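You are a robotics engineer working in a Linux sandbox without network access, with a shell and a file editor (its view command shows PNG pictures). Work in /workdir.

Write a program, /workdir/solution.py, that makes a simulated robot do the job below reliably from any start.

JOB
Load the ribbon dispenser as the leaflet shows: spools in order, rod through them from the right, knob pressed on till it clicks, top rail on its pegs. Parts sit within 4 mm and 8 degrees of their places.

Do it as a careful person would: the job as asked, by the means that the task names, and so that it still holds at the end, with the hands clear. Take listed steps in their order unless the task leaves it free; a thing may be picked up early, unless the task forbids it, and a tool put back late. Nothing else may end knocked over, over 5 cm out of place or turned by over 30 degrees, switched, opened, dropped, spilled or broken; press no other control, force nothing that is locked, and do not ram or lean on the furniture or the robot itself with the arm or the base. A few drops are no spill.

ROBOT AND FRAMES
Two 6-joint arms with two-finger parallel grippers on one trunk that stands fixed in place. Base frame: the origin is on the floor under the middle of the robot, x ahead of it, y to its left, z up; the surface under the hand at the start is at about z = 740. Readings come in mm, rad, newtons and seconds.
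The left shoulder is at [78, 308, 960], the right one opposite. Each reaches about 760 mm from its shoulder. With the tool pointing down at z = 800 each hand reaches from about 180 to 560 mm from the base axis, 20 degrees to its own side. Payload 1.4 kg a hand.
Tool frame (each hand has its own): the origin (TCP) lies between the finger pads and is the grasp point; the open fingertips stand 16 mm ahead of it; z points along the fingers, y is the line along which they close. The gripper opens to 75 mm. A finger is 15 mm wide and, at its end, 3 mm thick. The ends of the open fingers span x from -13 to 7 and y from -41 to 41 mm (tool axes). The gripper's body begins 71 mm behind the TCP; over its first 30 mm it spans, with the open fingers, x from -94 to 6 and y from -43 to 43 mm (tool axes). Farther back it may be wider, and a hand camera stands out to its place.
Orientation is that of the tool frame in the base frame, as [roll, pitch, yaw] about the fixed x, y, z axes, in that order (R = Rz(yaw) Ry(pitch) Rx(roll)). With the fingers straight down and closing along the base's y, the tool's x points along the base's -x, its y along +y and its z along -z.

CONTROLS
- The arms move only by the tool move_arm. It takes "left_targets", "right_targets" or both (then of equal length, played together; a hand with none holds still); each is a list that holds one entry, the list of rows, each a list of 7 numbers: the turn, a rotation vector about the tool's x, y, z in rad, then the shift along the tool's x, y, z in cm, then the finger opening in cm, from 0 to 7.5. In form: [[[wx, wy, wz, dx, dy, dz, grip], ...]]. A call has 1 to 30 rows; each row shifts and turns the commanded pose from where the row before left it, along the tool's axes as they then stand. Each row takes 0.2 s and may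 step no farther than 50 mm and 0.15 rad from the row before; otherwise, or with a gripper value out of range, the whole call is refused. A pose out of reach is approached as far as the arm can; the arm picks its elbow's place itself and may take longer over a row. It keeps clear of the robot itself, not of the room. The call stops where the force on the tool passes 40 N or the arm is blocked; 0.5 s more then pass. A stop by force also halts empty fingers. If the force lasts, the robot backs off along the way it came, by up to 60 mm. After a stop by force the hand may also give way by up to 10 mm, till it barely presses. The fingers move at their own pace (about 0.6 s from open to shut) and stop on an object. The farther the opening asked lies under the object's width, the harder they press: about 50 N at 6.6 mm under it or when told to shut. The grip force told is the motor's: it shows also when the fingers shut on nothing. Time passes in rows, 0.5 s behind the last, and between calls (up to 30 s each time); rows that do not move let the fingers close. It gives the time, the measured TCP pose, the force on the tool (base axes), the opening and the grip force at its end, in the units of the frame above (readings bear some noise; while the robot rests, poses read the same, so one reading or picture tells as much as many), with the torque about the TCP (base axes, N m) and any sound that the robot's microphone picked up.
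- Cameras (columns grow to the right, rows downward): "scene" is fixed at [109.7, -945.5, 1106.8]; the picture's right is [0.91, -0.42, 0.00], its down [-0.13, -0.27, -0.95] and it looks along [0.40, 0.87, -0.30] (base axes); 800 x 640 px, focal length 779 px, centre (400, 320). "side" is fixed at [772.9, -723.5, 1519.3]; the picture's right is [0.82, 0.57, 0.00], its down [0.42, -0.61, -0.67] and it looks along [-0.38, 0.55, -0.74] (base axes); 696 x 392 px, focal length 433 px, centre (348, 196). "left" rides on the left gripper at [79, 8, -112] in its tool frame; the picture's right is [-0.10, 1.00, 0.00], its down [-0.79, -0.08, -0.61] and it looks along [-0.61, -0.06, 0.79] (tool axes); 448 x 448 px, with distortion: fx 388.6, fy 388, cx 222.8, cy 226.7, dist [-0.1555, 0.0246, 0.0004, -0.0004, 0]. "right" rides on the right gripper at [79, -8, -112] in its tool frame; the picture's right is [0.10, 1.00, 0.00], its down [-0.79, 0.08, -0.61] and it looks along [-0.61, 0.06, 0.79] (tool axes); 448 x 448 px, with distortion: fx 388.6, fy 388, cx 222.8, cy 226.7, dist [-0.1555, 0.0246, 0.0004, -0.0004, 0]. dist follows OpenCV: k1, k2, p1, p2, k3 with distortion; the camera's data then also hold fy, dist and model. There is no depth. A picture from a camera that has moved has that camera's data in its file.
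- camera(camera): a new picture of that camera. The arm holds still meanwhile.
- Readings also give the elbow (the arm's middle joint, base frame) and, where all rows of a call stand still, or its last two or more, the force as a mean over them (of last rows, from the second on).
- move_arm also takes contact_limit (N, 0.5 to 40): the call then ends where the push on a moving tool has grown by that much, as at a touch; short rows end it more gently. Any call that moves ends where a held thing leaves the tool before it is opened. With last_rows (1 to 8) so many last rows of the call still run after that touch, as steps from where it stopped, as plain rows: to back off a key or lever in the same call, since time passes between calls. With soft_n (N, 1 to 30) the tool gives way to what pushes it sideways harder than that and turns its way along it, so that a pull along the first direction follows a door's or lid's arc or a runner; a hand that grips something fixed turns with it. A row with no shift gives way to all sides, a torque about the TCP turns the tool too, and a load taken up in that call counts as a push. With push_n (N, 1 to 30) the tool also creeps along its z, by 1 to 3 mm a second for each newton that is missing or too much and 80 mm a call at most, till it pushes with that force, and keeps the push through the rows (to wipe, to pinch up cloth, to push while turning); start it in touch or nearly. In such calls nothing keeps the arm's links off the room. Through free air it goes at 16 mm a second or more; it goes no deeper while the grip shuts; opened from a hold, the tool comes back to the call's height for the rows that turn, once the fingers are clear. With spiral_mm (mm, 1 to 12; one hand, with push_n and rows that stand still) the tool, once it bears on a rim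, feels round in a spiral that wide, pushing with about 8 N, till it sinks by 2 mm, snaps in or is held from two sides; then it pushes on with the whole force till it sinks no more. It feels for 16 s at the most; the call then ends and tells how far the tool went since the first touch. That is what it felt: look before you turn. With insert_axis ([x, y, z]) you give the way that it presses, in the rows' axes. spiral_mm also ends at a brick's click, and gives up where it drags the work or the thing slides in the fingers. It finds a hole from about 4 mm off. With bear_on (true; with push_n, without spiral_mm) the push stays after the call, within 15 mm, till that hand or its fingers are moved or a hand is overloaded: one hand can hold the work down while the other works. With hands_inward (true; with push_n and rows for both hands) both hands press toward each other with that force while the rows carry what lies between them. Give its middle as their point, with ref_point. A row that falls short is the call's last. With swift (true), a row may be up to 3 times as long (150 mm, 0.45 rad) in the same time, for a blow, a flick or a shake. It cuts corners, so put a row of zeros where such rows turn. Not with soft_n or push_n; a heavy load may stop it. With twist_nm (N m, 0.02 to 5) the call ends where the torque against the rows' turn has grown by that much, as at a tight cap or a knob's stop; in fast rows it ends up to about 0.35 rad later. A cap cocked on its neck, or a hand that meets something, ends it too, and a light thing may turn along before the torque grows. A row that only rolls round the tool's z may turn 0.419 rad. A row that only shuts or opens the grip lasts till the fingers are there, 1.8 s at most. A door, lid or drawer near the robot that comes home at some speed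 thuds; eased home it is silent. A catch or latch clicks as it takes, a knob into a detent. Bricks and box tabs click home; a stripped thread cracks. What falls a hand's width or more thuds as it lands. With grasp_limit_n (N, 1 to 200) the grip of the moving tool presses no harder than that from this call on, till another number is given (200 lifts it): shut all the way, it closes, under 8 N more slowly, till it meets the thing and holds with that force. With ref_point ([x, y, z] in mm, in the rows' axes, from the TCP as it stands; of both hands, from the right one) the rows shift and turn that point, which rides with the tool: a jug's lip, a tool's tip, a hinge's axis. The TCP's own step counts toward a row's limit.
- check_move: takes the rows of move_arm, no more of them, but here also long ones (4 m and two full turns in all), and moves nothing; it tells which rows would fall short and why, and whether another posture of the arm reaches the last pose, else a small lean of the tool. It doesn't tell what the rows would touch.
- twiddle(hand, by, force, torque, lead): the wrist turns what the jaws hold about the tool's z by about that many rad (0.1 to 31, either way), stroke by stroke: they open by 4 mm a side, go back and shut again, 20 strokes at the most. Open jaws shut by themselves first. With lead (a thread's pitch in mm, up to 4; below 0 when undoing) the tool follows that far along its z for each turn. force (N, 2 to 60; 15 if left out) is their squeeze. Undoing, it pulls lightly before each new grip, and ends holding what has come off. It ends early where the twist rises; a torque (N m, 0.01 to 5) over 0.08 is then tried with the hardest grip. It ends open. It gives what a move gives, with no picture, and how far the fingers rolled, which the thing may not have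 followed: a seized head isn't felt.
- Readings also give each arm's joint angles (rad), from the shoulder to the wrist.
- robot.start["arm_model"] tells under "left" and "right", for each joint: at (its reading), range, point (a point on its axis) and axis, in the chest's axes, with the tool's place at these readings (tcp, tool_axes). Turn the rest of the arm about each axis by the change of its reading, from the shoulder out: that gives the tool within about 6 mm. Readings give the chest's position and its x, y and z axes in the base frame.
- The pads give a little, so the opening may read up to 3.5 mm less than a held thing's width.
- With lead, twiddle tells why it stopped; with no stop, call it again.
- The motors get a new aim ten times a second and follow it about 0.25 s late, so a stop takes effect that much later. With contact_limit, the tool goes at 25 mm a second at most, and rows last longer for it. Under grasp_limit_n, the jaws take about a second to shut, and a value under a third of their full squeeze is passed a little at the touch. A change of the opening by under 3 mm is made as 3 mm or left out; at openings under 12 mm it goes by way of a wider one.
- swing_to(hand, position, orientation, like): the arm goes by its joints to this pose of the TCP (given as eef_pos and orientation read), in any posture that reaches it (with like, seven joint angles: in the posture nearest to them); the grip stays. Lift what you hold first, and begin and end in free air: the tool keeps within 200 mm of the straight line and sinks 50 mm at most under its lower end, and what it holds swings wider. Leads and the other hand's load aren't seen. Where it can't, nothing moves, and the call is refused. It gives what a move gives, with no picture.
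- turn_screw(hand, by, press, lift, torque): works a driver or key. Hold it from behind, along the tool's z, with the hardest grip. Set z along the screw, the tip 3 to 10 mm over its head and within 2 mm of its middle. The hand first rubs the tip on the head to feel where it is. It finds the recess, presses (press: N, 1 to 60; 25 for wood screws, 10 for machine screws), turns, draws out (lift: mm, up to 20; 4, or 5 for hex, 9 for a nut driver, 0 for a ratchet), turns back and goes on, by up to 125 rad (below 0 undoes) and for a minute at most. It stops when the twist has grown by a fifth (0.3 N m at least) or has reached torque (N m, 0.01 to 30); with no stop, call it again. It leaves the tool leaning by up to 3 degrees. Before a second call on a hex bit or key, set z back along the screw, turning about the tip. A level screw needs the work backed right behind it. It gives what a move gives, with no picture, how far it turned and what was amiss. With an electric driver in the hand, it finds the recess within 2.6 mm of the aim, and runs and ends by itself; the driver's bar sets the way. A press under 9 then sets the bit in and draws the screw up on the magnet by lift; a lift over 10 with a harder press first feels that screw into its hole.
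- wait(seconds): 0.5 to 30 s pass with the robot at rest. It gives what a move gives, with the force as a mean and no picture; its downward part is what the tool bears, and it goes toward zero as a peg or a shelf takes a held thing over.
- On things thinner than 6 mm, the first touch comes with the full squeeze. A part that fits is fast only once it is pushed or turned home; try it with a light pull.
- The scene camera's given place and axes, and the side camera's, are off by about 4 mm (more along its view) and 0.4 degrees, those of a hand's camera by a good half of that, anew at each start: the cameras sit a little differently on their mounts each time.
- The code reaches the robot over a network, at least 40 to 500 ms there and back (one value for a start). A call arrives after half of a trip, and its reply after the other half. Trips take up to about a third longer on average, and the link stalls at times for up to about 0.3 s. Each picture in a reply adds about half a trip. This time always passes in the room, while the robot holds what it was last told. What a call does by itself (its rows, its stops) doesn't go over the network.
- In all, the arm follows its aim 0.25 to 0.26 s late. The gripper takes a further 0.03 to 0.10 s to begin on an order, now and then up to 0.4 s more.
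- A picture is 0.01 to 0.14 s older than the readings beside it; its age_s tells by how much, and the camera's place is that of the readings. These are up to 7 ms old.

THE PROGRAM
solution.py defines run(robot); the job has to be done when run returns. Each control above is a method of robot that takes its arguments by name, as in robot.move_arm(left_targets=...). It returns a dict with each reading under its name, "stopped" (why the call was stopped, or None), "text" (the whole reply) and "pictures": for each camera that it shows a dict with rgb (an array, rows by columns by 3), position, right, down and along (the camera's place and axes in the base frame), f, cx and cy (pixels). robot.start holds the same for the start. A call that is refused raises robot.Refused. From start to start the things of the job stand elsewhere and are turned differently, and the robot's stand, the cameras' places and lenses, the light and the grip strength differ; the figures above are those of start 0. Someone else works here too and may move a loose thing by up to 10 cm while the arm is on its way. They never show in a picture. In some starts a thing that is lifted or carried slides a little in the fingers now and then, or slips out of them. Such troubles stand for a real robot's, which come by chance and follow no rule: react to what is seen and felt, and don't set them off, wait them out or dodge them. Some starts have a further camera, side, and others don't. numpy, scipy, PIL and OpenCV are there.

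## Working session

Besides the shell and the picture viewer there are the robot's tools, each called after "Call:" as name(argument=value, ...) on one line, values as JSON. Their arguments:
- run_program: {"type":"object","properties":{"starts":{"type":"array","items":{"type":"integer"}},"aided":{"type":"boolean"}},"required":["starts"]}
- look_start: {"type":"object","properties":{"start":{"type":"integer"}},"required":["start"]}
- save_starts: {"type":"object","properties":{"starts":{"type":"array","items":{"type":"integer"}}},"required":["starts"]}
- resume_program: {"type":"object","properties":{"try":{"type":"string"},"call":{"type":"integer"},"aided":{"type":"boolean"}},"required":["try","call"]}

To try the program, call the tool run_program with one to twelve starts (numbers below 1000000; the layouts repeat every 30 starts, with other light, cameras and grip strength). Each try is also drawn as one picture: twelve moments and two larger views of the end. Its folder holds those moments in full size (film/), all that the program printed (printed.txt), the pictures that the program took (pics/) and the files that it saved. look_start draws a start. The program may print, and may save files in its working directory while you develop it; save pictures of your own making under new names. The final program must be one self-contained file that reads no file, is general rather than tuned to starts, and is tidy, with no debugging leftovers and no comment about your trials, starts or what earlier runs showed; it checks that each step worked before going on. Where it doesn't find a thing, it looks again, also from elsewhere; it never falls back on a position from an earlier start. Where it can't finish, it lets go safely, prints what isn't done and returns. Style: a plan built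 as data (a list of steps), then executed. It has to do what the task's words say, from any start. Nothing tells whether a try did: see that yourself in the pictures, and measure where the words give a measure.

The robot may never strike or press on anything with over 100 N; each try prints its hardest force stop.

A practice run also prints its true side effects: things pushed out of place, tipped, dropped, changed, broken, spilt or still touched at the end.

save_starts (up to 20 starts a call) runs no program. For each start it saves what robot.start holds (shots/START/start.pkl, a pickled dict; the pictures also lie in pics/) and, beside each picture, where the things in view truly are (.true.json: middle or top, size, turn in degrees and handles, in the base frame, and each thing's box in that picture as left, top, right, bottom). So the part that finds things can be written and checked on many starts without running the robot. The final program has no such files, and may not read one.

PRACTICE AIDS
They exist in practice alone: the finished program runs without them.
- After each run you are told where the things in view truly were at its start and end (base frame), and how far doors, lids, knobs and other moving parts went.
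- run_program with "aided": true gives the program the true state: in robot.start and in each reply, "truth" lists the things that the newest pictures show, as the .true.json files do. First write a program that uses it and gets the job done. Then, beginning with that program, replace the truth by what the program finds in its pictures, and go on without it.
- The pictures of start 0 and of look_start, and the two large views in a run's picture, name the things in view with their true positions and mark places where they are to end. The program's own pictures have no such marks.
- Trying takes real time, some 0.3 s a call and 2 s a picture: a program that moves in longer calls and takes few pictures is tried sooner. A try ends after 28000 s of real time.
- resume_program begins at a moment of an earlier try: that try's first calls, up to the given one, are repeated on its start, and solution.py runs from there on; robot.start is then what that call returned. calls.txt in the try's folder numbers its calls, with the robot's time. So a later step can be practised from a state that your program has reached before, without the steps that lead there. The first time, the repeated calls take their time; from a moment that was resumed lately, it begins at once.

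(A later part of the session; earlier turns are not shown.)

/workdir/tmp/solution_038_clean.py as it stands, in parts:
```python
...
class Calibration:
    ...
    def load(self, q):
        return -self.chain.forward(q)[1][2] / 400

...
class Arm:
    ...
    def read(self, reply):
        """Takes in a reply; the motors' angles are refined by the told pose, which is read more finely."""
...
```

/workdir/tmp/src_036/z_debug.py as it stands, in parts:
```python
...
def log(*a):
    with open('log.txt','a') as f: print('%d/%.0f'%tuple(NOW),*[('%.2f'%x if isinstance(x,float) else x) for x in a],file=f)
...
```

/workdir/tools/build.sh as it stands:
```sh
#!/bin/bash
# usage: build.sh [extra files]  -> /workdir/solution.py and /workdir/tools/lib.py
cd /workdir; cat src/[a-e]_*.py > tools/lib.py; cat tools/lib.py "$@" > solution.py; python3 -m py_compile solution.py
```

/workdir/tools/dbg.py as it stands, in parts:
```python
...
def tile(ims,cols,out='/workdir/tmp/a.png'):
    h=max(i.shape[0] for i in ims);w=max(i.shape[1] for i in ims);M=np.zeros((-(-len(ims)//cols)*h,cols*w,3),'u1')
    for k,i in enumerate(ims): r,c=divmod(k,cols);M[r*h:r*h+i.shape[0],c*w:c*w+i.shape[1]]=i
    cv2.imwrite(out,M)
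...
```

Call:
run_program(starts=[3001,3003,3004,3006,3007,3008,3010,3012,3014,3017,3018,3019])

```text
start 3001: the program ran to its end; ended at 1067 s after 334 calls; force stops 0; side effects: none; picture: runs/038_start3001/film.png
truly, at the start (base frame, mm): ribbon dispenser middle [347.0, -166.0, 789.0], turned 90.0 degrees; red satin spool middle [478.0, 133.0, 774.0], turned -169.0 degrees; black satin spool middle [386.0, 79.0, 774.0], turned -169.0 degrees; pink satin spool middle [475.0, 21.0, 774.0], turned -169.0 degrees; green satin spool middle [479.0, 189.0, 774.0], turned -169.0 degrees; white satin spool middle [388.0, 135.0, 774.0], turned -169.0 degrees; blue satin spool middle [476.0, 77.0, 774.0], turned -169.0 degrees; spool rod middle [480.0, -386.0, 766.0], turned 179.0 degrees; red top rail middle [270.0, -381.0, 757.0], turned -91.0 degrees; red end knob middle [286.0, 59.0, 763.0], turned -91.0 degrees; grey project board middle [376.0, -144.0, 753.0], turned -91.0 degrees; yellow satin spool middle [389.0, 191.0, 774.0], turned -169.0 degrees; ribbon dispenser leaflet middle [707.0, -174.0, 873.0], turned -100.0 degrees
truly, at the end (base frame, mm): ribbon dispenser middle [385.0, -101.0, 789.0], turned -92.0 degrees; red satin spool middle [387.0, -34.0, 786.0], turned 178.0 degrees; black satin spool middle [386.0, -60.0, 786.0], turned 178.0 degrees; pink satin spool middle [385.0, -87.0, 786.0], turned 178.0 degrees; green satin spool middle [384.0, -115.0, 786.0], turned 178.0 degrees; white satin spool middle [383.0, -141.0, 786.0], turned 178.0 degrees; blue satin spool middle [383.0, -168.0, 786.0], turned 178.0 degrees; spool rod middle [384.0, -104.0, 786.0], turned 178.0 degrees; red top rail middle [385.0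, -102.0, 824.0], turned -92.0 degrees; red end knob middle [387.0, 4.0, 786.0], turned -2.0 degrees; yellow satin spool middle [389.0, 191.0, 774.0], turned -1.0 degrees; grey project board middle [376.0, -144.0, 753.0], turned -91.0 degrees

start 3003: the program ran to its end; ended at 829 s after 298 calls; force stops 0; side effects: none; picture: runs/038_start3003/film.png
truly, at the start (base frame, mm): ribbon dispenser middle [443.0, -31.0, 789.0], turned -3.0 degrees; red satin spool middle [570.0, 272.0, 774.0], turned -167.0 degrees; black satin spool middle [482.0, 213.0, 774.0], turned -167.0 degrees; pink satin spool middle [574.0, 160.0, 774.0], turned -167.0 degrees; green satin spool middle [568.0, 328.0, 774.0], turned -167.0 degrees; white satin spool middle [480.0, 269.0, 774.0], turned -167.0 degrees; blue satin spool middle [572.0, 216.0, 774.0], turned -167.0 degrees; spool rod middle [604.0, -246.0, 766.0], turned -178.0 degrees; red top rail middle [394.0, -254.0, 757.0], turned -88.0 degrees; red end knob middle [383.0, 186.0, 763.0], turned -87.0 degrees; grey project board middle [485.0, -10.0, 753.0], turned -88.0 degrees; yellow satin spool middle [478.0, 325.0, 774.0], turned -167.0 degrees
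truly, at the end (base frame, mm): ribbon dispenser middle [390.0, -30.0, 789.0], turned -88.0 degrees; red satin spool middle [388.0, 37.0, 786.0], turned 2.0 degrees; black satin spool middle [389.0, 11.0, 786.0], turned 2.0 degrees; pink satin spool middle [390.0, -18.0, 786.0], turned 2.0 degrees; green satin spool middle [391.0, -44.0, 786.0], turned -178.0 degrees; white satin spool middle [392.0, -71.0, 786.0], turned -178.0 degrees; blue satin spool middle [392.0, -98.0, 786.0], turned -178.0 degrees; spool rod middle [390.0, -33.0, 786.0], turned 2.0 degrees; red top rail middle [390.0, -30.0, 824.0], turned -88.0 degrees; red end knob middle [386.0, 75.0, 786.0], turned 3.0 degrees; yellow satin spool middle [478.0, 325.0, 774.0], turned 2.0 degrees

start 3004: the program ran to its end; ended at 1004 s after 364 calls; force stops 0; side effects: none; picture: runs/038_start3004/film.png
truly, at the start (base frame, mm): ribbon dispenser middle [441.0, -36.0, 789.0], turned 126.0 degrees; red satin spool middle [476.0, 231.0, 774.0], turned -50.0 degrees; black satin spool middle [387.0, 173.0, 774.0], turned -50.0 degrees; pink satin spool middle [478.0, 119.0, 774.0], turned -49.0 degrees; green satin spool middle [474.0, 287.0, 774.0], turned -51.0 degrees; white satin spool middle [386.0, 229.0, 774.0], turned -50.0 degrees; blue satin spool middle [477.0, 175.0, 774.0], turned -50.0 degrees; spool rod middle [500.0, -288.0, 766.0], turned -179.0 degrees; red top rail middle [291.0, -292.0, 757.0], turned -89.0 degrees; red end knob middle [287.0, 148.0, 763.0], turned -90.0 degrees; yellow satin spool middle [384.0, 285.0, 774.0], turned -51.0 degrees; grey project board middle [386.0, -50.0, 753.0], turned -89.0 degrees; ribbon dispenser leaflet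 middle [714.0, 56.0, 873.0], turned -92.0 degrees
truly, at the end (base frame, mm): ribbon dispenser middle [362.0, -82.0, 789.0], turned -89.0 degrees; red satin spool middle [361.0, -14.0, 786.0], turned 1.0 degrees; black satin spool middle [361.0, -41.0, 786.0], turned 1.0 degrees; pink satin spool middle [362.0, -68.0, 786.0], turned 1.0 degrees; green satin spool middle [362.0, -95.0, 786.0], turned 1.0 degrees; white satin spool middle [362.0, -123.0, 786.0], turned -179.0 degrees; blue satin spool middle [363.0, -149.0, 786.0], turned 1.0 degrees; spool rod middle [362.0, -86.0, 786.0], turned -179.0 degrees; red top rail middle [362.0, -81.0, 824.0], turned -89.0 degrees; red end knob middle [360.0, 22.0, 786.0], turned -179.0 degrees; yellow satin spool middle [385.0, 285.0, 774.0], turned -179.0 degrees; grey basket middle [610.0, -600.0, 780.0], turned -180.0 degrees; red t-shirt middle [620.0, -603.0, 776.0], its own corners (two of the hem, then the upper outer ends) [[615.0, -524.0, 745.0], [623.0, -596.0, 745.0], [521.0, -652.0, 745.0], [696.0, -548.0, 745.0]], the middle of its top edge [597.0, -687.0, 749.0], 20% lying open; grey project board middle [386.0, -50.0, 753.0], turned -89.0 degrees
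37 turn the dispenser to face the robot: stopped in row 6 (right hand): the held thing left the tool; the command

start 3006: the program ran to its end; ended at 1013 s after 363 calls; force stops 0; side effects: none; picture: runs/038_start3006/film.png
truly, at the start (base frame, mm): ribbon dispenser middle [335.0, -41.0, 789.0], turned 124.0 degrees; red satin spool middle [475.0, 229.0, 774.0], turned -162.0 degrees; black satin spool middle [386.0, 170.0, 774.0], turned -162.0 degrees; pink satin spool middle [478.0, 117.0, 774.0], turned -162.0 degrees; green satin spool middle [473.0, 285.0, 774.0], turned -162.0 degrees; white satin spool middle [385.0, 226.0, 774.0], turned -162.0 degrees; blue satin spool middle [476.0, 173.0, 774.0], turned -162.0 degrees; spool rod middle [504.0, -290.0, 766.0], turned -178.0 degrees; red top rail middle [295.0, -296.0, 757.0], turned -88.0 degrees; red end knob middle [287.0, 144.0, 763.0], turned -87.0 degrees; grey project board middle [388.0, -53.0, 753.0], turned -88.0 degrees; yellow satin spool middle [383.0, 282.0, 774.0], turned -162.0 degrees; ribbon dispenser leaflet middle [694.0, 80.0, 873.0], turned -87.0 degrees
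truly, at the end (base frame, mm): ribbon dispenser middle [364.0, -86.0, 789.0], turned -88.0 degrees; red satin spool middle [362.0, -18.0, 786.0], turned 2.0 degrees; black satin spool middle [363.0, -45.0, 786.0], turned 2.0 degrees; pink satin spool middle [364.0, -72.0, 786.0], turned 2.0 degrees; green satin spool middle [365.0, -99.0, 786.0], turned -178.0 degrees; white satin spool middle [366.0, -126.0, 786.0], turned -178.0 degrees; blue satin spool middle [366.0, -153.0, 786.0], turned -178.0 degrees; spool rod middle [365.0, -88.0, 786.0], turned 2.0 degrees; red top rail middle [365.0, -86.0, 824.0], turned -88.0 degrees; red end knob middle [361.0, 20.0, 786.0], turned 2.0 degrees; yellow satin spool middle [383.0, 282.0, 774.0], turned 175.0 degrees; grey basket middle [610.0, -600.0, 780.0], turned 180.0 degrees; red t-shirt middle [619.0, -603.0, 776.0], its own corners (two of the hem, then the upper outer ends) [[615.0, -524.0, 745.0], [623.0, -596.0, 745.0], [521.0, -652.0, 745.0], [696.0, -548.0, 745.0]], the middle of its top edge [597.0, -687.0, 749.0], 20% lying open; grey project board middle [388.0, -53.0, 753.0], turned -88.0 degrees
55 turn the dispenser to face the robot: stopped in row 6 (right hand): the held thing left the tool; the command

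start 3007: the program ran to its end; ended at 933 s after 331 calls; force stops 0; side effects: none; picture: runs/038_start3007/film.png
truly, at the start (base frame, mm): ribbon dispenser middle [422.0, -130.0, 789.0], turned 56.0 degrees; red satin spool middle [541.0, 132.0, 774.0], turned -158.0 degrees; black satin spool middle [450.0, 78.0, 774.0], turned -158.0 degrees; pink satin spool middle [538.0, 20.0, 774.0], turned -158.0 degrees; green satin spool middle [543.0, 188.0, 774.0], turned -158.0 degrees; white satin spool middle [451.0, 134.0, 774.0], turned -158.0 degrees; blue satin spool middle [540.0, 76.0, 774.0], turned -158.0 degrees; spool rod middle [540.0, -388.0, 766.0], turned 179.0 degrees; red top rail middle [330.0, -381.0, 757.0], turned -92.0 degrees; red end knob middle [349.0, 59.0, 763.0], turned -91.0 degrees; grey project board middle [438.0, -144.0, 753.0], turned -92.0 degrees; yellow satin spool middle [453.0, 190.0, 774.0], turned -158.0 degrees
truly, at the end (base frame, mm): ribbon dispenser middle [370.0, -103.0, 789.0], turned -92.0 degrees; red satin spool middle [372.0, -34.0, 786.0], turned 179.0 degrees; black satin spool middle [371.0, -62.0, 786.0], turned 178.0 degrees; pink satin spool middle [370.0, -89.0, 786.0], turned 178.0 degrees; green satin spool middle [370.0, -115.0, 786.0], turned 178.0 degrees; white satin spool middle [369.0, -143.0, 786.0], turned 178.0 degrees; blue satin spool middle [368.0, -169.0, 786.0], turned -2.0 degrees; spool rod middle [370.0, -104.0, 786.0], turned -1.0 degrees; red top rail middle [370.0, -102.0, 824.0], turned -92.0 degrees; red end knob middle [373.0, 4.0, 786.0], turned 178.0 degrees; yellow satin spool middle [453.0, 190.0, 774.0], turned 179.0 degrees; grey project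 board middle [438.0, -144.0, 753.0], turned -92.0 degrees

start 3008: the program ran to its end; ended at 845 s after 315 calls; force stops 0; side effects: none; picture: runs/038_start3008/film.png
truly, at the start (base frame, mm): ribbon dispenser middle [463.0, -60.0, 789.0], turned 172.0 degrees; red satin spool middle [579.0, 255.0, 774.0], turned -168.0 degrees; black satin spool middle [491.0, 196.0, 774.0], turned -168.0 degrees; pink satin spool middle [582.0, 143.0, 774.0], turned -168.0 degrees; green satin spool middle [578.0, 311.0, 774.0], turned -168.0 degrees; white satin spool middle [489.0, 252.0, 774.0], turned -168.0 degrees; blue satin spool middle [581.0, 199.0, 774.0], turned -168.0 degrees; spool rod middle [607.0, -264.0, 766.0], turned -178.0 degrees; red top rail middle [398.0, -269.0, 757.0], turned -89.0 degrees; red end knob middle [391.0, 171.0, 763.0], turned -88.0 degrees; grey project board middle [491.0, -27.0, 753.0], turned -89.0 degrees; yellow satin spool middle [488.0, 308.0, 774.0], turned -168.0 degrees
truly, at the end (base frame, mm): ribbon dispenser middle [396.0, -49.0, 789.0], turned -89.0 degrees; red satin spool middle [395.0, 18.0, 786.0], turned -179.0 degrees; black satin spool middle [396.0, -8.0, 786.0], turned -179.0 degrees; pink satin spool middle [396.0, -35.0, 786.0], turned -179.0 degrees; green satin spool middle [396.0, -63.0, 786.0], turned -179.0 degrees; white satin spool middle [397.0, -89.0, 786.0], turned -179.0 degrees; blue satin spool middle [397.0, -116.0, 786.0], turned -179.0 degrees; spool rod middle [396.0, -51.0, 786.0], turned 1.0 degrees; red top rail middle [397.0, -48.0, 824.0], turned -89.0 degrees; red end knob middle [395.0, 57.0, 786.0], turned 1.0 degrees; yellow satin spool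 middle [488.0, 308.0, 774.0], turned -179.0 degrees

start 3010: the program ran to its end; ended at 899 s after 303 calls; force stops 0; side effects: none; picture: runs/038_start3010/film.png
truly, at the start (base frame, mm): ribbon dispenser middle [431.0, -56.0, 789.0], turned -163.0 degrees; red satin spool middle [502.0, 240.0, 774.0], turned -137.0 degrees; black satin spool middle [413.0, 183.0, 774.0], turned -137.0 degrees; pink satin spool middle [504.0, 128.0, 774.0], turned -136.0 degrees; green satin spool middle [501.0, 296.0, 774.0], turned -138.0 degrees; white satin spool middle [412.0, 239.0, 774.0], turned -137.0 degrees; blue satin spool middle [503.0, 184.0, 774.0], turned -137.0 degrees; spool rod middle [526.0, -279.0, 766.0], turned -179.0 degrees; red top rail middle [316.0, -282.0, 757.0], turned -89.0 degrees; red end knob middle [314.0, 158.0, 763.0], turned -89.0 degrees; grey project board middle [412.0, -41.0, 753.0], turned -89.0 degrees; yellow satin spool middle [411.0, 295.0, 774.0], turned -138.0 degrees
truly, at the end (base frame, mm): ribbon dispenser middle [388.0, -74.0, 789.0], turned -89.0 degrees; red satin spool middle [388.0, -7.0, 786.0], turned 1.0 degrees; black satin spool middle [388.0, -34.0, 786.0], turned 1.0 degrees; pink satin spool middle [388.0, -60.0, 786.0], turned -179.0 degrees; green satin spool middle [388.0, -87.0, 786.0], turned -179.0 degrees; white satin spool middle [389.0, -115.0, 786.0], turned 1.0 degrees; blue satin spool middle [389.0, -141.0, 786.0], turned 1.0 degrees; spool rod middle [388.0, -76.0, 786.0], turned 1.0 degrees; red top rail middle [388.0, -74.0, 824.0], turned -89.0 degrees; red end knob middle [387.0, 32.0, 786.0], turned 1.0 degrees; yellow satin spool middle [411.0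, 295.0, 774.0], turned 5.0 degrees; grey project board middle [412.0, -41.0, 753.0], turned -89.0 degrees; grey basket middle [660.0, -600.0, 780.0], turned -180.0 degrees; red t-shirt middle [670.0, -603.0, 776.0], its own corners (two of the hem, then the upper outer ends) [[665.0, -524.0, 745.0], [673.0, -596.0, 745.0], [571.0, -652.0, 745.0], [746.0, -548.0, 745.0]], the middle of its top edge [647.0, -687.0, 749.0], 20% lying open

start 3012: the program ran to its end; ended at 930 s after 342 calls; force stops 0; side effects: none; picture: runs/038_start3012/film.png
truly, at the start (base frame, mm): ribbon dispenser middle [520.0, -64.0, 789.0], turned -23.0 degrees; red satin spool middle [578.0, 229.0, 774.0], turned -63.0 degrees; black satin spool middle [486.0, 176.0, 774.0], turned -62.0 degrees; pink satin spool middle [575.0, 117.0, 774.0], turned -61.0 degrees; green satin spool middle [579.0, 285.0, 774.0], turned -64.0 degrees; white satin spool middle [488.0, 232.0, 774.0], turned -63.0 degrees; blue satin spool middle [576.0, 173.0, 774.0], turned -62.0 degrees; spool rod middle [578.0, -290.0, 766.0], turned 179.0 degrees; red top rail middle [368.0, -284.0, 757.0], turned -92.0 degrees; red end knob middle [386.0, 156.0, 763.0], turned -92.0 degrees; grey project board middle [475.0, -47.0, 753.0], turned -92.0 degrees; yellow satin spool middle [490.0, 288.0, 774.0], turned -64.0 degrees
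truly, at the end (base frame, mm): ribbon dispenser middle [371.0, -63.0, 789.0], turned -92.0 degrees; red satin spool middle [373.0, 4.0, 786.0], turned -2.0 degrees; black satin spool middle [372.0, -22.0, 786.0], turned 178.0 degrees; pink satin spool middle [371.0, -49.0, 786.0], turned 178.0 degrees; green satin spool middle [370.0, -76.0, 786.0], turned 178.0 degrees; white satin spool middle [369.0, -103.0, 786.0], turned -2.0 degrees; blue satin spool middle [368.0, -130.0, 786.0], turned 178.0 degrees; spool rod middle [370.0, -66.0, 786.0], turned -2.0 degrees; red top rail middle [371.0, -64.0, 824.0], turned -92.0 degrees; red end knob middle [373.0, 42.0, 786.0], turned -2.0 degrees; yellow satin spool middle [490.0, 288.0, 774.0], turned -1.0 degrees
55 load the red spool: stopped in row 6 (left hand): the held thing left the tool; the commanded pose is now the

start 3014: the program ran to its end; ended at 842 s after 302 calls; force stops 0; side effects: none; picture: runs/038_start3014/film.png
truly, at the start (base frame, mm): ribbon dispenser middle [437.0, -48.0, 789.0], turned -101.0 degrees; red satin spool middle [465.0, 225.0, 774.0], turned -38.0 degrees; black satin spool middle [376.0, 167.0, 774.0], turned -38.0 degrees; pink satin spool middle [467.0, 113.0, 774.0], turned -37.0 degrees; green satin spool middle [464.0, 281.0, 774.0], turned -39.0 degrees; white satin spool middle [375.0, 223.0, 774.0], turned -38.0 degrees; blue satin spool middle [466.0, 169.0, 774.0], turned -38.0 degrees; spool rod middle [489.0, -294.0, 766.0], turned -179.0 degrees; red top rail middle [279.0, -298.0, 757.0], turned -89.0 degrees; red end knob middle [277.0, 142.0, 763.0], turned -90.0 degrees; yellow satin spool middle [374.0, 279.0, 774.0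], turned -39.0 degrees; grey project board middle [375.0, -56.0, 753.0], turned -89.0 degrees; ribbon dispenser leaflet middle [711.0, 13.0, 873.0], turned -102.0 degrees
truly, at the end (base frame, mm): ribbon dispenser middle [364.0, -88.0, 789.0], turned -89.0 degrees; red satin spool middle [363.0, -21.0, 786.0], turned -179.0 degrees; black satin spool middle [364.0, -47.0, 786.0], turned 1.0 degrees; pink satin spool middle [364.0, -74.0, 786.0], turned 1.0 degrees; green satin spool middle [365.0, -101.0, 786.0], turned -179.0 degrees; white satin spool middle [365.0, -129.0, 786.0], turned 1.0 degrees; blue satin spool middle [365.0, -157.0, 786.0], turned -179.0 degrees; spool rod middle [364.0, -90.0, 786.0], turned -179.0 degrees; red top rail middle [365.0, -88.0, 824.0], turned -89.0 degrees; red end knob middle [363.0, 18.0, 786.0], turned 1.0 degrees; yellow satin spool middle [374.0, 279.0, 774.0], turned 3.0 degrees; grey project board middle [375.0, -56.0, 753.0], turned -89.0 degrees; grey basket middle [610.0, -650.0, 780.0], turned 180.0 degrees; red t-shirt middle [619.0, -653.0, 776.0], its own corners (two of the hem, then the upper outer ends) [[615.0, -574.0, 745.0], [623.0, -646.0, 745.0], [521.0, -702.0, 745.0], [696.0, -598.0, 745.0]], the middle of its top edge [597.0, -737.0, 749.0], 20% lying open

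start 3017: the program ran to its end; ended at 966 s after 304 calls; force stops 0; side effects: none; picture: runs/038_start3017/film.png
truly, at the start (base frame, mm): ribbon dispenser middle [437.0, -39.0, 789.0], turned 42.0 degrees; red satin spool middle [487.0, 250.0, 774.0], turned -37.0 degrees; black satin spool middle [394.0, 199.0, 774.0], turned -36.0 degrees; pink satin spool middle [481.0, 138.0, 774.0], turned -36.0 degrees; green satin spool middle [490.0, 306.0, 774.0], turned -37.0 degrees; white satin spool middle [397.0, 255.0, 774.0], turned -37.0 degrees; blue satin spool middle [484.0, 194.0, 774.0], turned -36.0 degrees; spool rod middle [473.0, -269.0, 766.0], turned 177.0 degrees; red top rail middle [264.0, -257.0, 757.0], turned -93.0 degrees; red end knob middle [293.0, 182.0, 763.0], turned -94.0 degrees; grey project board middle [377.0, -23.0, 753.0], turned -93.0 degrees; yellow satin spool middle [400.0, 311.0, 774.0], turned -37.0 degrees
truly, at the end (base frame, mm): ribbon dispenser middle [366.0, -70.0, 789.0], turned -93.0 degrees; red satin spool middle [370.0, -2.0, 786.0], turned -3.0 degrees; black satin spool middle [368.0, -29.0, 786.0], turned -3.0 degrees; pink satin spool middle [367.0, -56.0, 786.0], turned -3.0 degrees; green satin spool middle [365.0, -83.0, 786.0], turned -3.0 degrees; white satin spool middle [364.0, -110.0, 786.0], turned -3.0 degrees; blue satin spool middle [362.0, -137.0, 786.0], turned -3.0 degrees; spool rod middle [366.0, -72.0, 786.0], turned 177.0 degrees; red top rail middle [366.0, -70.0, 824.0], turned -93.0 degrees; red end knob middle [372.0, 36.0, 786.0], turned -3.0 degrees; yellow satin spool middle [400.0, 311.0, 774.0], turned 2.0 degrees; grey basket middle [610.0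, -600.0, 780.0], turned 180.0 degrees; red t-shirt middle [619.0, -603.0, 776.0], its own corners (two of the hem, then the upper outer ends) [[615.0, -524.0, 745.0], [623.0, -596.0, 745.0], [521.0, -652.0, 745.0], [696.0, -548.0, 745.0]], the middle of its top edge [597.0, -687.0, 749.0], 20% lying open; grey project board middle [377.0, -23.0, 753.0], turned -93.0 degrees

start 3018: the program ran to its end; ended at 893 s after 326 calls; force stops 0; side effects: none; picture: runs/038_start3018/film.png
truly, at the start (base frame, mm): ribbon dispenser middle [322.0, -120.0, 789.0], turned 74.0 degrees; red satin spool middle [480.0, 161.0, 774.0], turned -170.0 degrees; black satin spool middle [389.0, 108.0, 774.0], turned -170.0 degrees; pink satin spool middle [477.0, 49.0, 774.0], turned -170.0 degrees; green satin spool middle [482.0, 217.0, 774.0], turned -170.0 degrees; white satin spool middle [390.0, 164.0, 774.0], turned -170.0 degrees; blue satin spool middle [478.0, 105.0, 774.0], turned -170.0 degrees; spool rod middle [480.0, -358.0, 766.0], turned 179.0 degrees; red top rail middle [271.0, -352.0, 757.0], turned -92.0 degrees; red end knob middle [288.0, 88.0, 763.0], turned -91.0 degrees; grey project board middle [377.0, -115.0, 753.0], turned -92.0 degrees; yellow satin spool middle [392.0, 220.0, 774.0], turned -170.0 degrees; ribbon dispenser leaflet middle [671.0, -115.0, 873.0], turned -88.0 degrees
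truly, at the end (base frame, mm): ribbon dispenser middle [366.0, -103.0, 789.0], turned -92.0 degrees; red satin spool middle [369.0, -35.0, 786.0], turned -2.0 degrees; black satin spool middle [368.0, -62.0, 786.0], turned -2.0 degrees; pink satin spool middle [367.0, -89.0, 786.0], turned -2.0 degrees; green satin spool middle [366.0, -116.0, 786.0], turned 178.0 degrees; white satin spool middle [365.0, -143.0, 786.0], turned 178.0 degrees; blue satin spool middle [364.0, -170.0, 786.0], turned 178.0 degrees; spool rod middle [366.0, -106.0, 786.0], turned 178.0 degrees; red top rail middle [367.0, -103.0, 824.0], turned -92.0 degrees; red end knob middle [370.0, 2.0, 786.0], turned -2.0 degrees; yellow satin spool middle [392.0, 220.0, 774.0], turned -7.0 degrees; grey project board middle [377.0, -115.0, 753.0], turned -92.0 degrees

start 3019: the program ran to its end; ended at 898 s after 311 calls; force stops 0; side effects: none; picture: runs/038_start3019/film.png
truly, at the start (base frame, mm): ribbon dispenser middle [351.0, -105.0, 789.0], turned -56.0 degrees; red satin spool middle [476.0, 174.0, 774.0], turned -164.0 degrees; black satin spool middle [386.0, 118.0, 774.0], turned -164.0 degrees; pink satin spool middle [476.0, 62.0, 774.0], turned -164.0 degrees; green satin spool middle [476.0, 230.0, 774.0], turned -164.0 degrees; white satin spool middle [386.0, 174.0, 774.0], turned -164.0 degrees; blue satin spool middle [476.0, 118.0, 774.0], turned -164.0 degrees; spool rod middle [490.0, -345.0, 766.0], turned -180.0 degrees; red top rail middle [280.0, -344.0, 757.0], turned -90.0 degrees; red end knob middle [286.0, 96.0, 763.0], turned -90.0 degrees; grey project board middle [380.0, -105.0, 753.0], turned -90.0 degrees; yellow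 satin spool middle [386.0, 230.0, 774.0], turned -164.0 degrees; ribbon dispenser leaflet middle [685.0, -40.0, 873.0], turned -94.0 degrees
truly, at the end (base frame, mm): ribbon dispenser middle [372.0, -93.0, 789.0], turned -90.0 degrees; red satin spool middle [372.0, -25.0, 786.0], turned 0.0 degrees; black satin spool middle [372.0, -51.0, 786.0], turned 180.0 degrees; pink satin spool middle [372.0, -79.0, 786.0], turned 0.0 degrees; green satin spool middle [372.0, -105.0, 786.0], turned 180.0 degrees; white satin spool middle [372.0, -133.0, 786.0], turned 180.0 degrees; spool rod middle [372.0, -96.0, 786.0], turned 180.0 degrees; red top rail middle [372.0, -93.0, 824.0], turned -90.0 degrees; red end knob middle [372.0, 12.0, 786.0], turned 0.0 degrees; yellow satin spool middle [386.0, 230.0, 774.0], turned -169.0 degrees; grey project board middle [380.0, -105.0, 753.0], turned -90.0 degrees
```

```bash
cd /workdir; ls runs/038_start3004 | grep -v "^v[0-9]\|^c[0-9]"; sed -n '/STEP 13/,$p' runs/038_start3004/log.txt | grep "STEP\|fit knob"; for r in runs/038_* runs/036_*; do echo -n "$(basename $r) "; grep "fit knob" $r/log.txt | tail -1 | awk '{$1="";print}'; done; cd tools; PYTHONPATH=.:$PYTHONPATH python3 -c "
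from dbg import *
import re
ims=[]
for run in ('038_start3019','038_start3004'):
  L=open(f'/workdir/runs/{run}/log.txt').read()
  for h in ('left','right'):
    k=int(re.findall(r'look (\d+) '+h,L)[-1]);ims.append(np.ascontiguousarray(load(run,k).rgb[::-1,::-1,::-1].astype('u1')))
tile(ims,4)"
```

```text
calls.txt
ease.txt
film
film.png
fits.pkl
log.txt
moves.txt
pics
printed.txt
solution.py
320/899 STEP 13 centre the rod real 1640
323/904   fit knob [-0.5 -0.5 -0.  -0.  -0.   0.9] sup 0.71 merit 0.60 n 97
323/904 STEP 14 put the rail on its pegs real 1644
355/981 STEP 15 check the whole real 1739
364/1004   fit knob [-0.7 -0.9 -0.  -0.  -0.   0.7] sup 0.70 merit 0.59 n 99
038_start3001  fit knob [-0.4 -0.1 -0. 0. 0. 0.8] sup 0.68 merit 0.58 n 98
038_start3003  fit knob [-0.7 0. -0. -0. -0. 0.5] sup 0.74 merit 0.65 n 98
038_start3004  fit knob [-0.7 -0.9 -0. -0. -0. 0.7] sup 0.70 merit 0.59 n 99
038_start3006  fit knob [-0.5 1. -0. -0. -0. 0.3] sup 0.84 merit 0.71 n 98
038_start3007  fit knob [-0.5 1.3 -0. -0. 0. 0.7] sup 0.83 merit 0.71 n 98
038_start3008  fit knob [-0.5 1.2 -0. 0. -0. 0.4] sup 0.70 merit 0.61 n 98
038_start3010  fit knob [-0.2 1.2 -0. 0. -0. 0.4] sup 0.70 merit 0.60 n 98
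038_start3012  fit knob [-0.6 -0.2 -0. -0. 0. 0.2] sup 0.84 merit 0.75 n 98
038_start3014  fit knob [-0.5 1. -0. 0. 0. 0.6] sup 0.70 merit 0.62 n 98
038_start3017  fit knob [-0.7 1.3 -0. 0. 0. 0.4] sup 0.81 merit 0.70 n 98
038_start3018  fit knob [-0.5 -0. -0. -0. -0. 0.7] sup 0.81 merit 0.72 n 98
038_start3019  fit knob [-0.5 -0.1 -0. -0. -0. 0.2] sup 0.81 merit 0.70 n 98
036_start2010  fit knob [-0.3 0.9 -0. -0. -0. 0.9] sup 0.77 merit 0.64 n 99
036_start2012  fit knob [-0.5 1.1 -0. -0. 0. 0.3] sup 0.81 merit 0.68 n 98
036_start2015  fit knob [-0.5 0.6 -0. -0. 0. 0.1] sup 0.83 merit 0.71 n 98
036_start2019  fit knob [-0.4 1. -0. 0. 0. 0.6] sup 0.84 merit 0.69 n 99
036_start2021  fit knob [-0.4 -0.5 -0. -0. -0. 0.4] sup 0.72 merit 0.62 n 98
036_start2023  fit knob [-0.7 1.4 -0. 0. -0. 0.2] sup 0.84 merit 0.71 n 98
036_start2026  fit knob [-0.3 0.5 -0. -0. -0. 0.5] sup 0.78 merit 0.67 n 98
036_start2030  fit knob [-0.4 -0.2 -0. 0. 0. 0.9] sup 0.67 merit 0.56 n 99
036_start2033  fit knob [-0.6 1.5 -0. -0. -0. 0.9] sup 0.77 merit 0.68 n 97
036_start2035  fit knob [-0.5 -0.9 -0. -0. -0. 0.8] sup 0.76 merit 0.63 n 98
036_start2037  fit knob [-0.6 1.3 -0. -0. 0. 0.2] sup 0.85 merit 0.72 n 98
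036_start2039  fit knob [-0.5 -0.4 -0. 0. 0. 0.5] sup 0.68 merit 0.57 n 98
```

View /workdir/tmp/a.png

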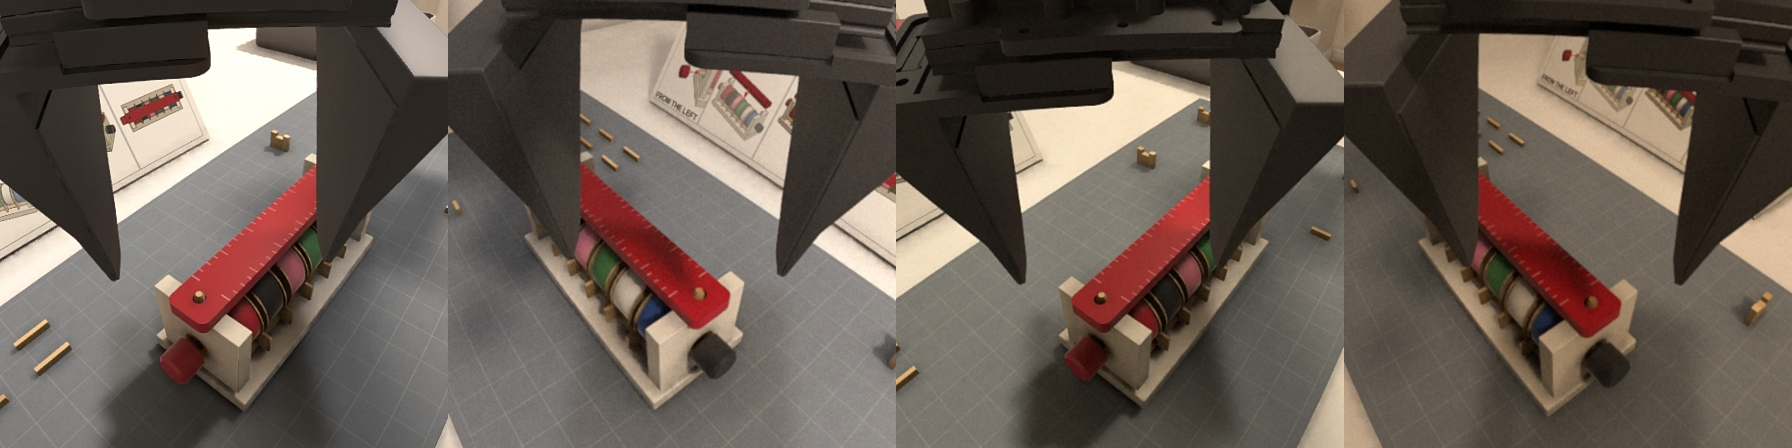

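```bash
cd /workdir; tools/build.sh; cmp solution.py tmp/solution_038_clean.py && echo same; grep -c "pickle\|STAGE\|open(" solution.py; md5sum solution.py
```

```text
same
0
7e181b59d808e2a8a94f5e443e5bd65f  solution.py
```

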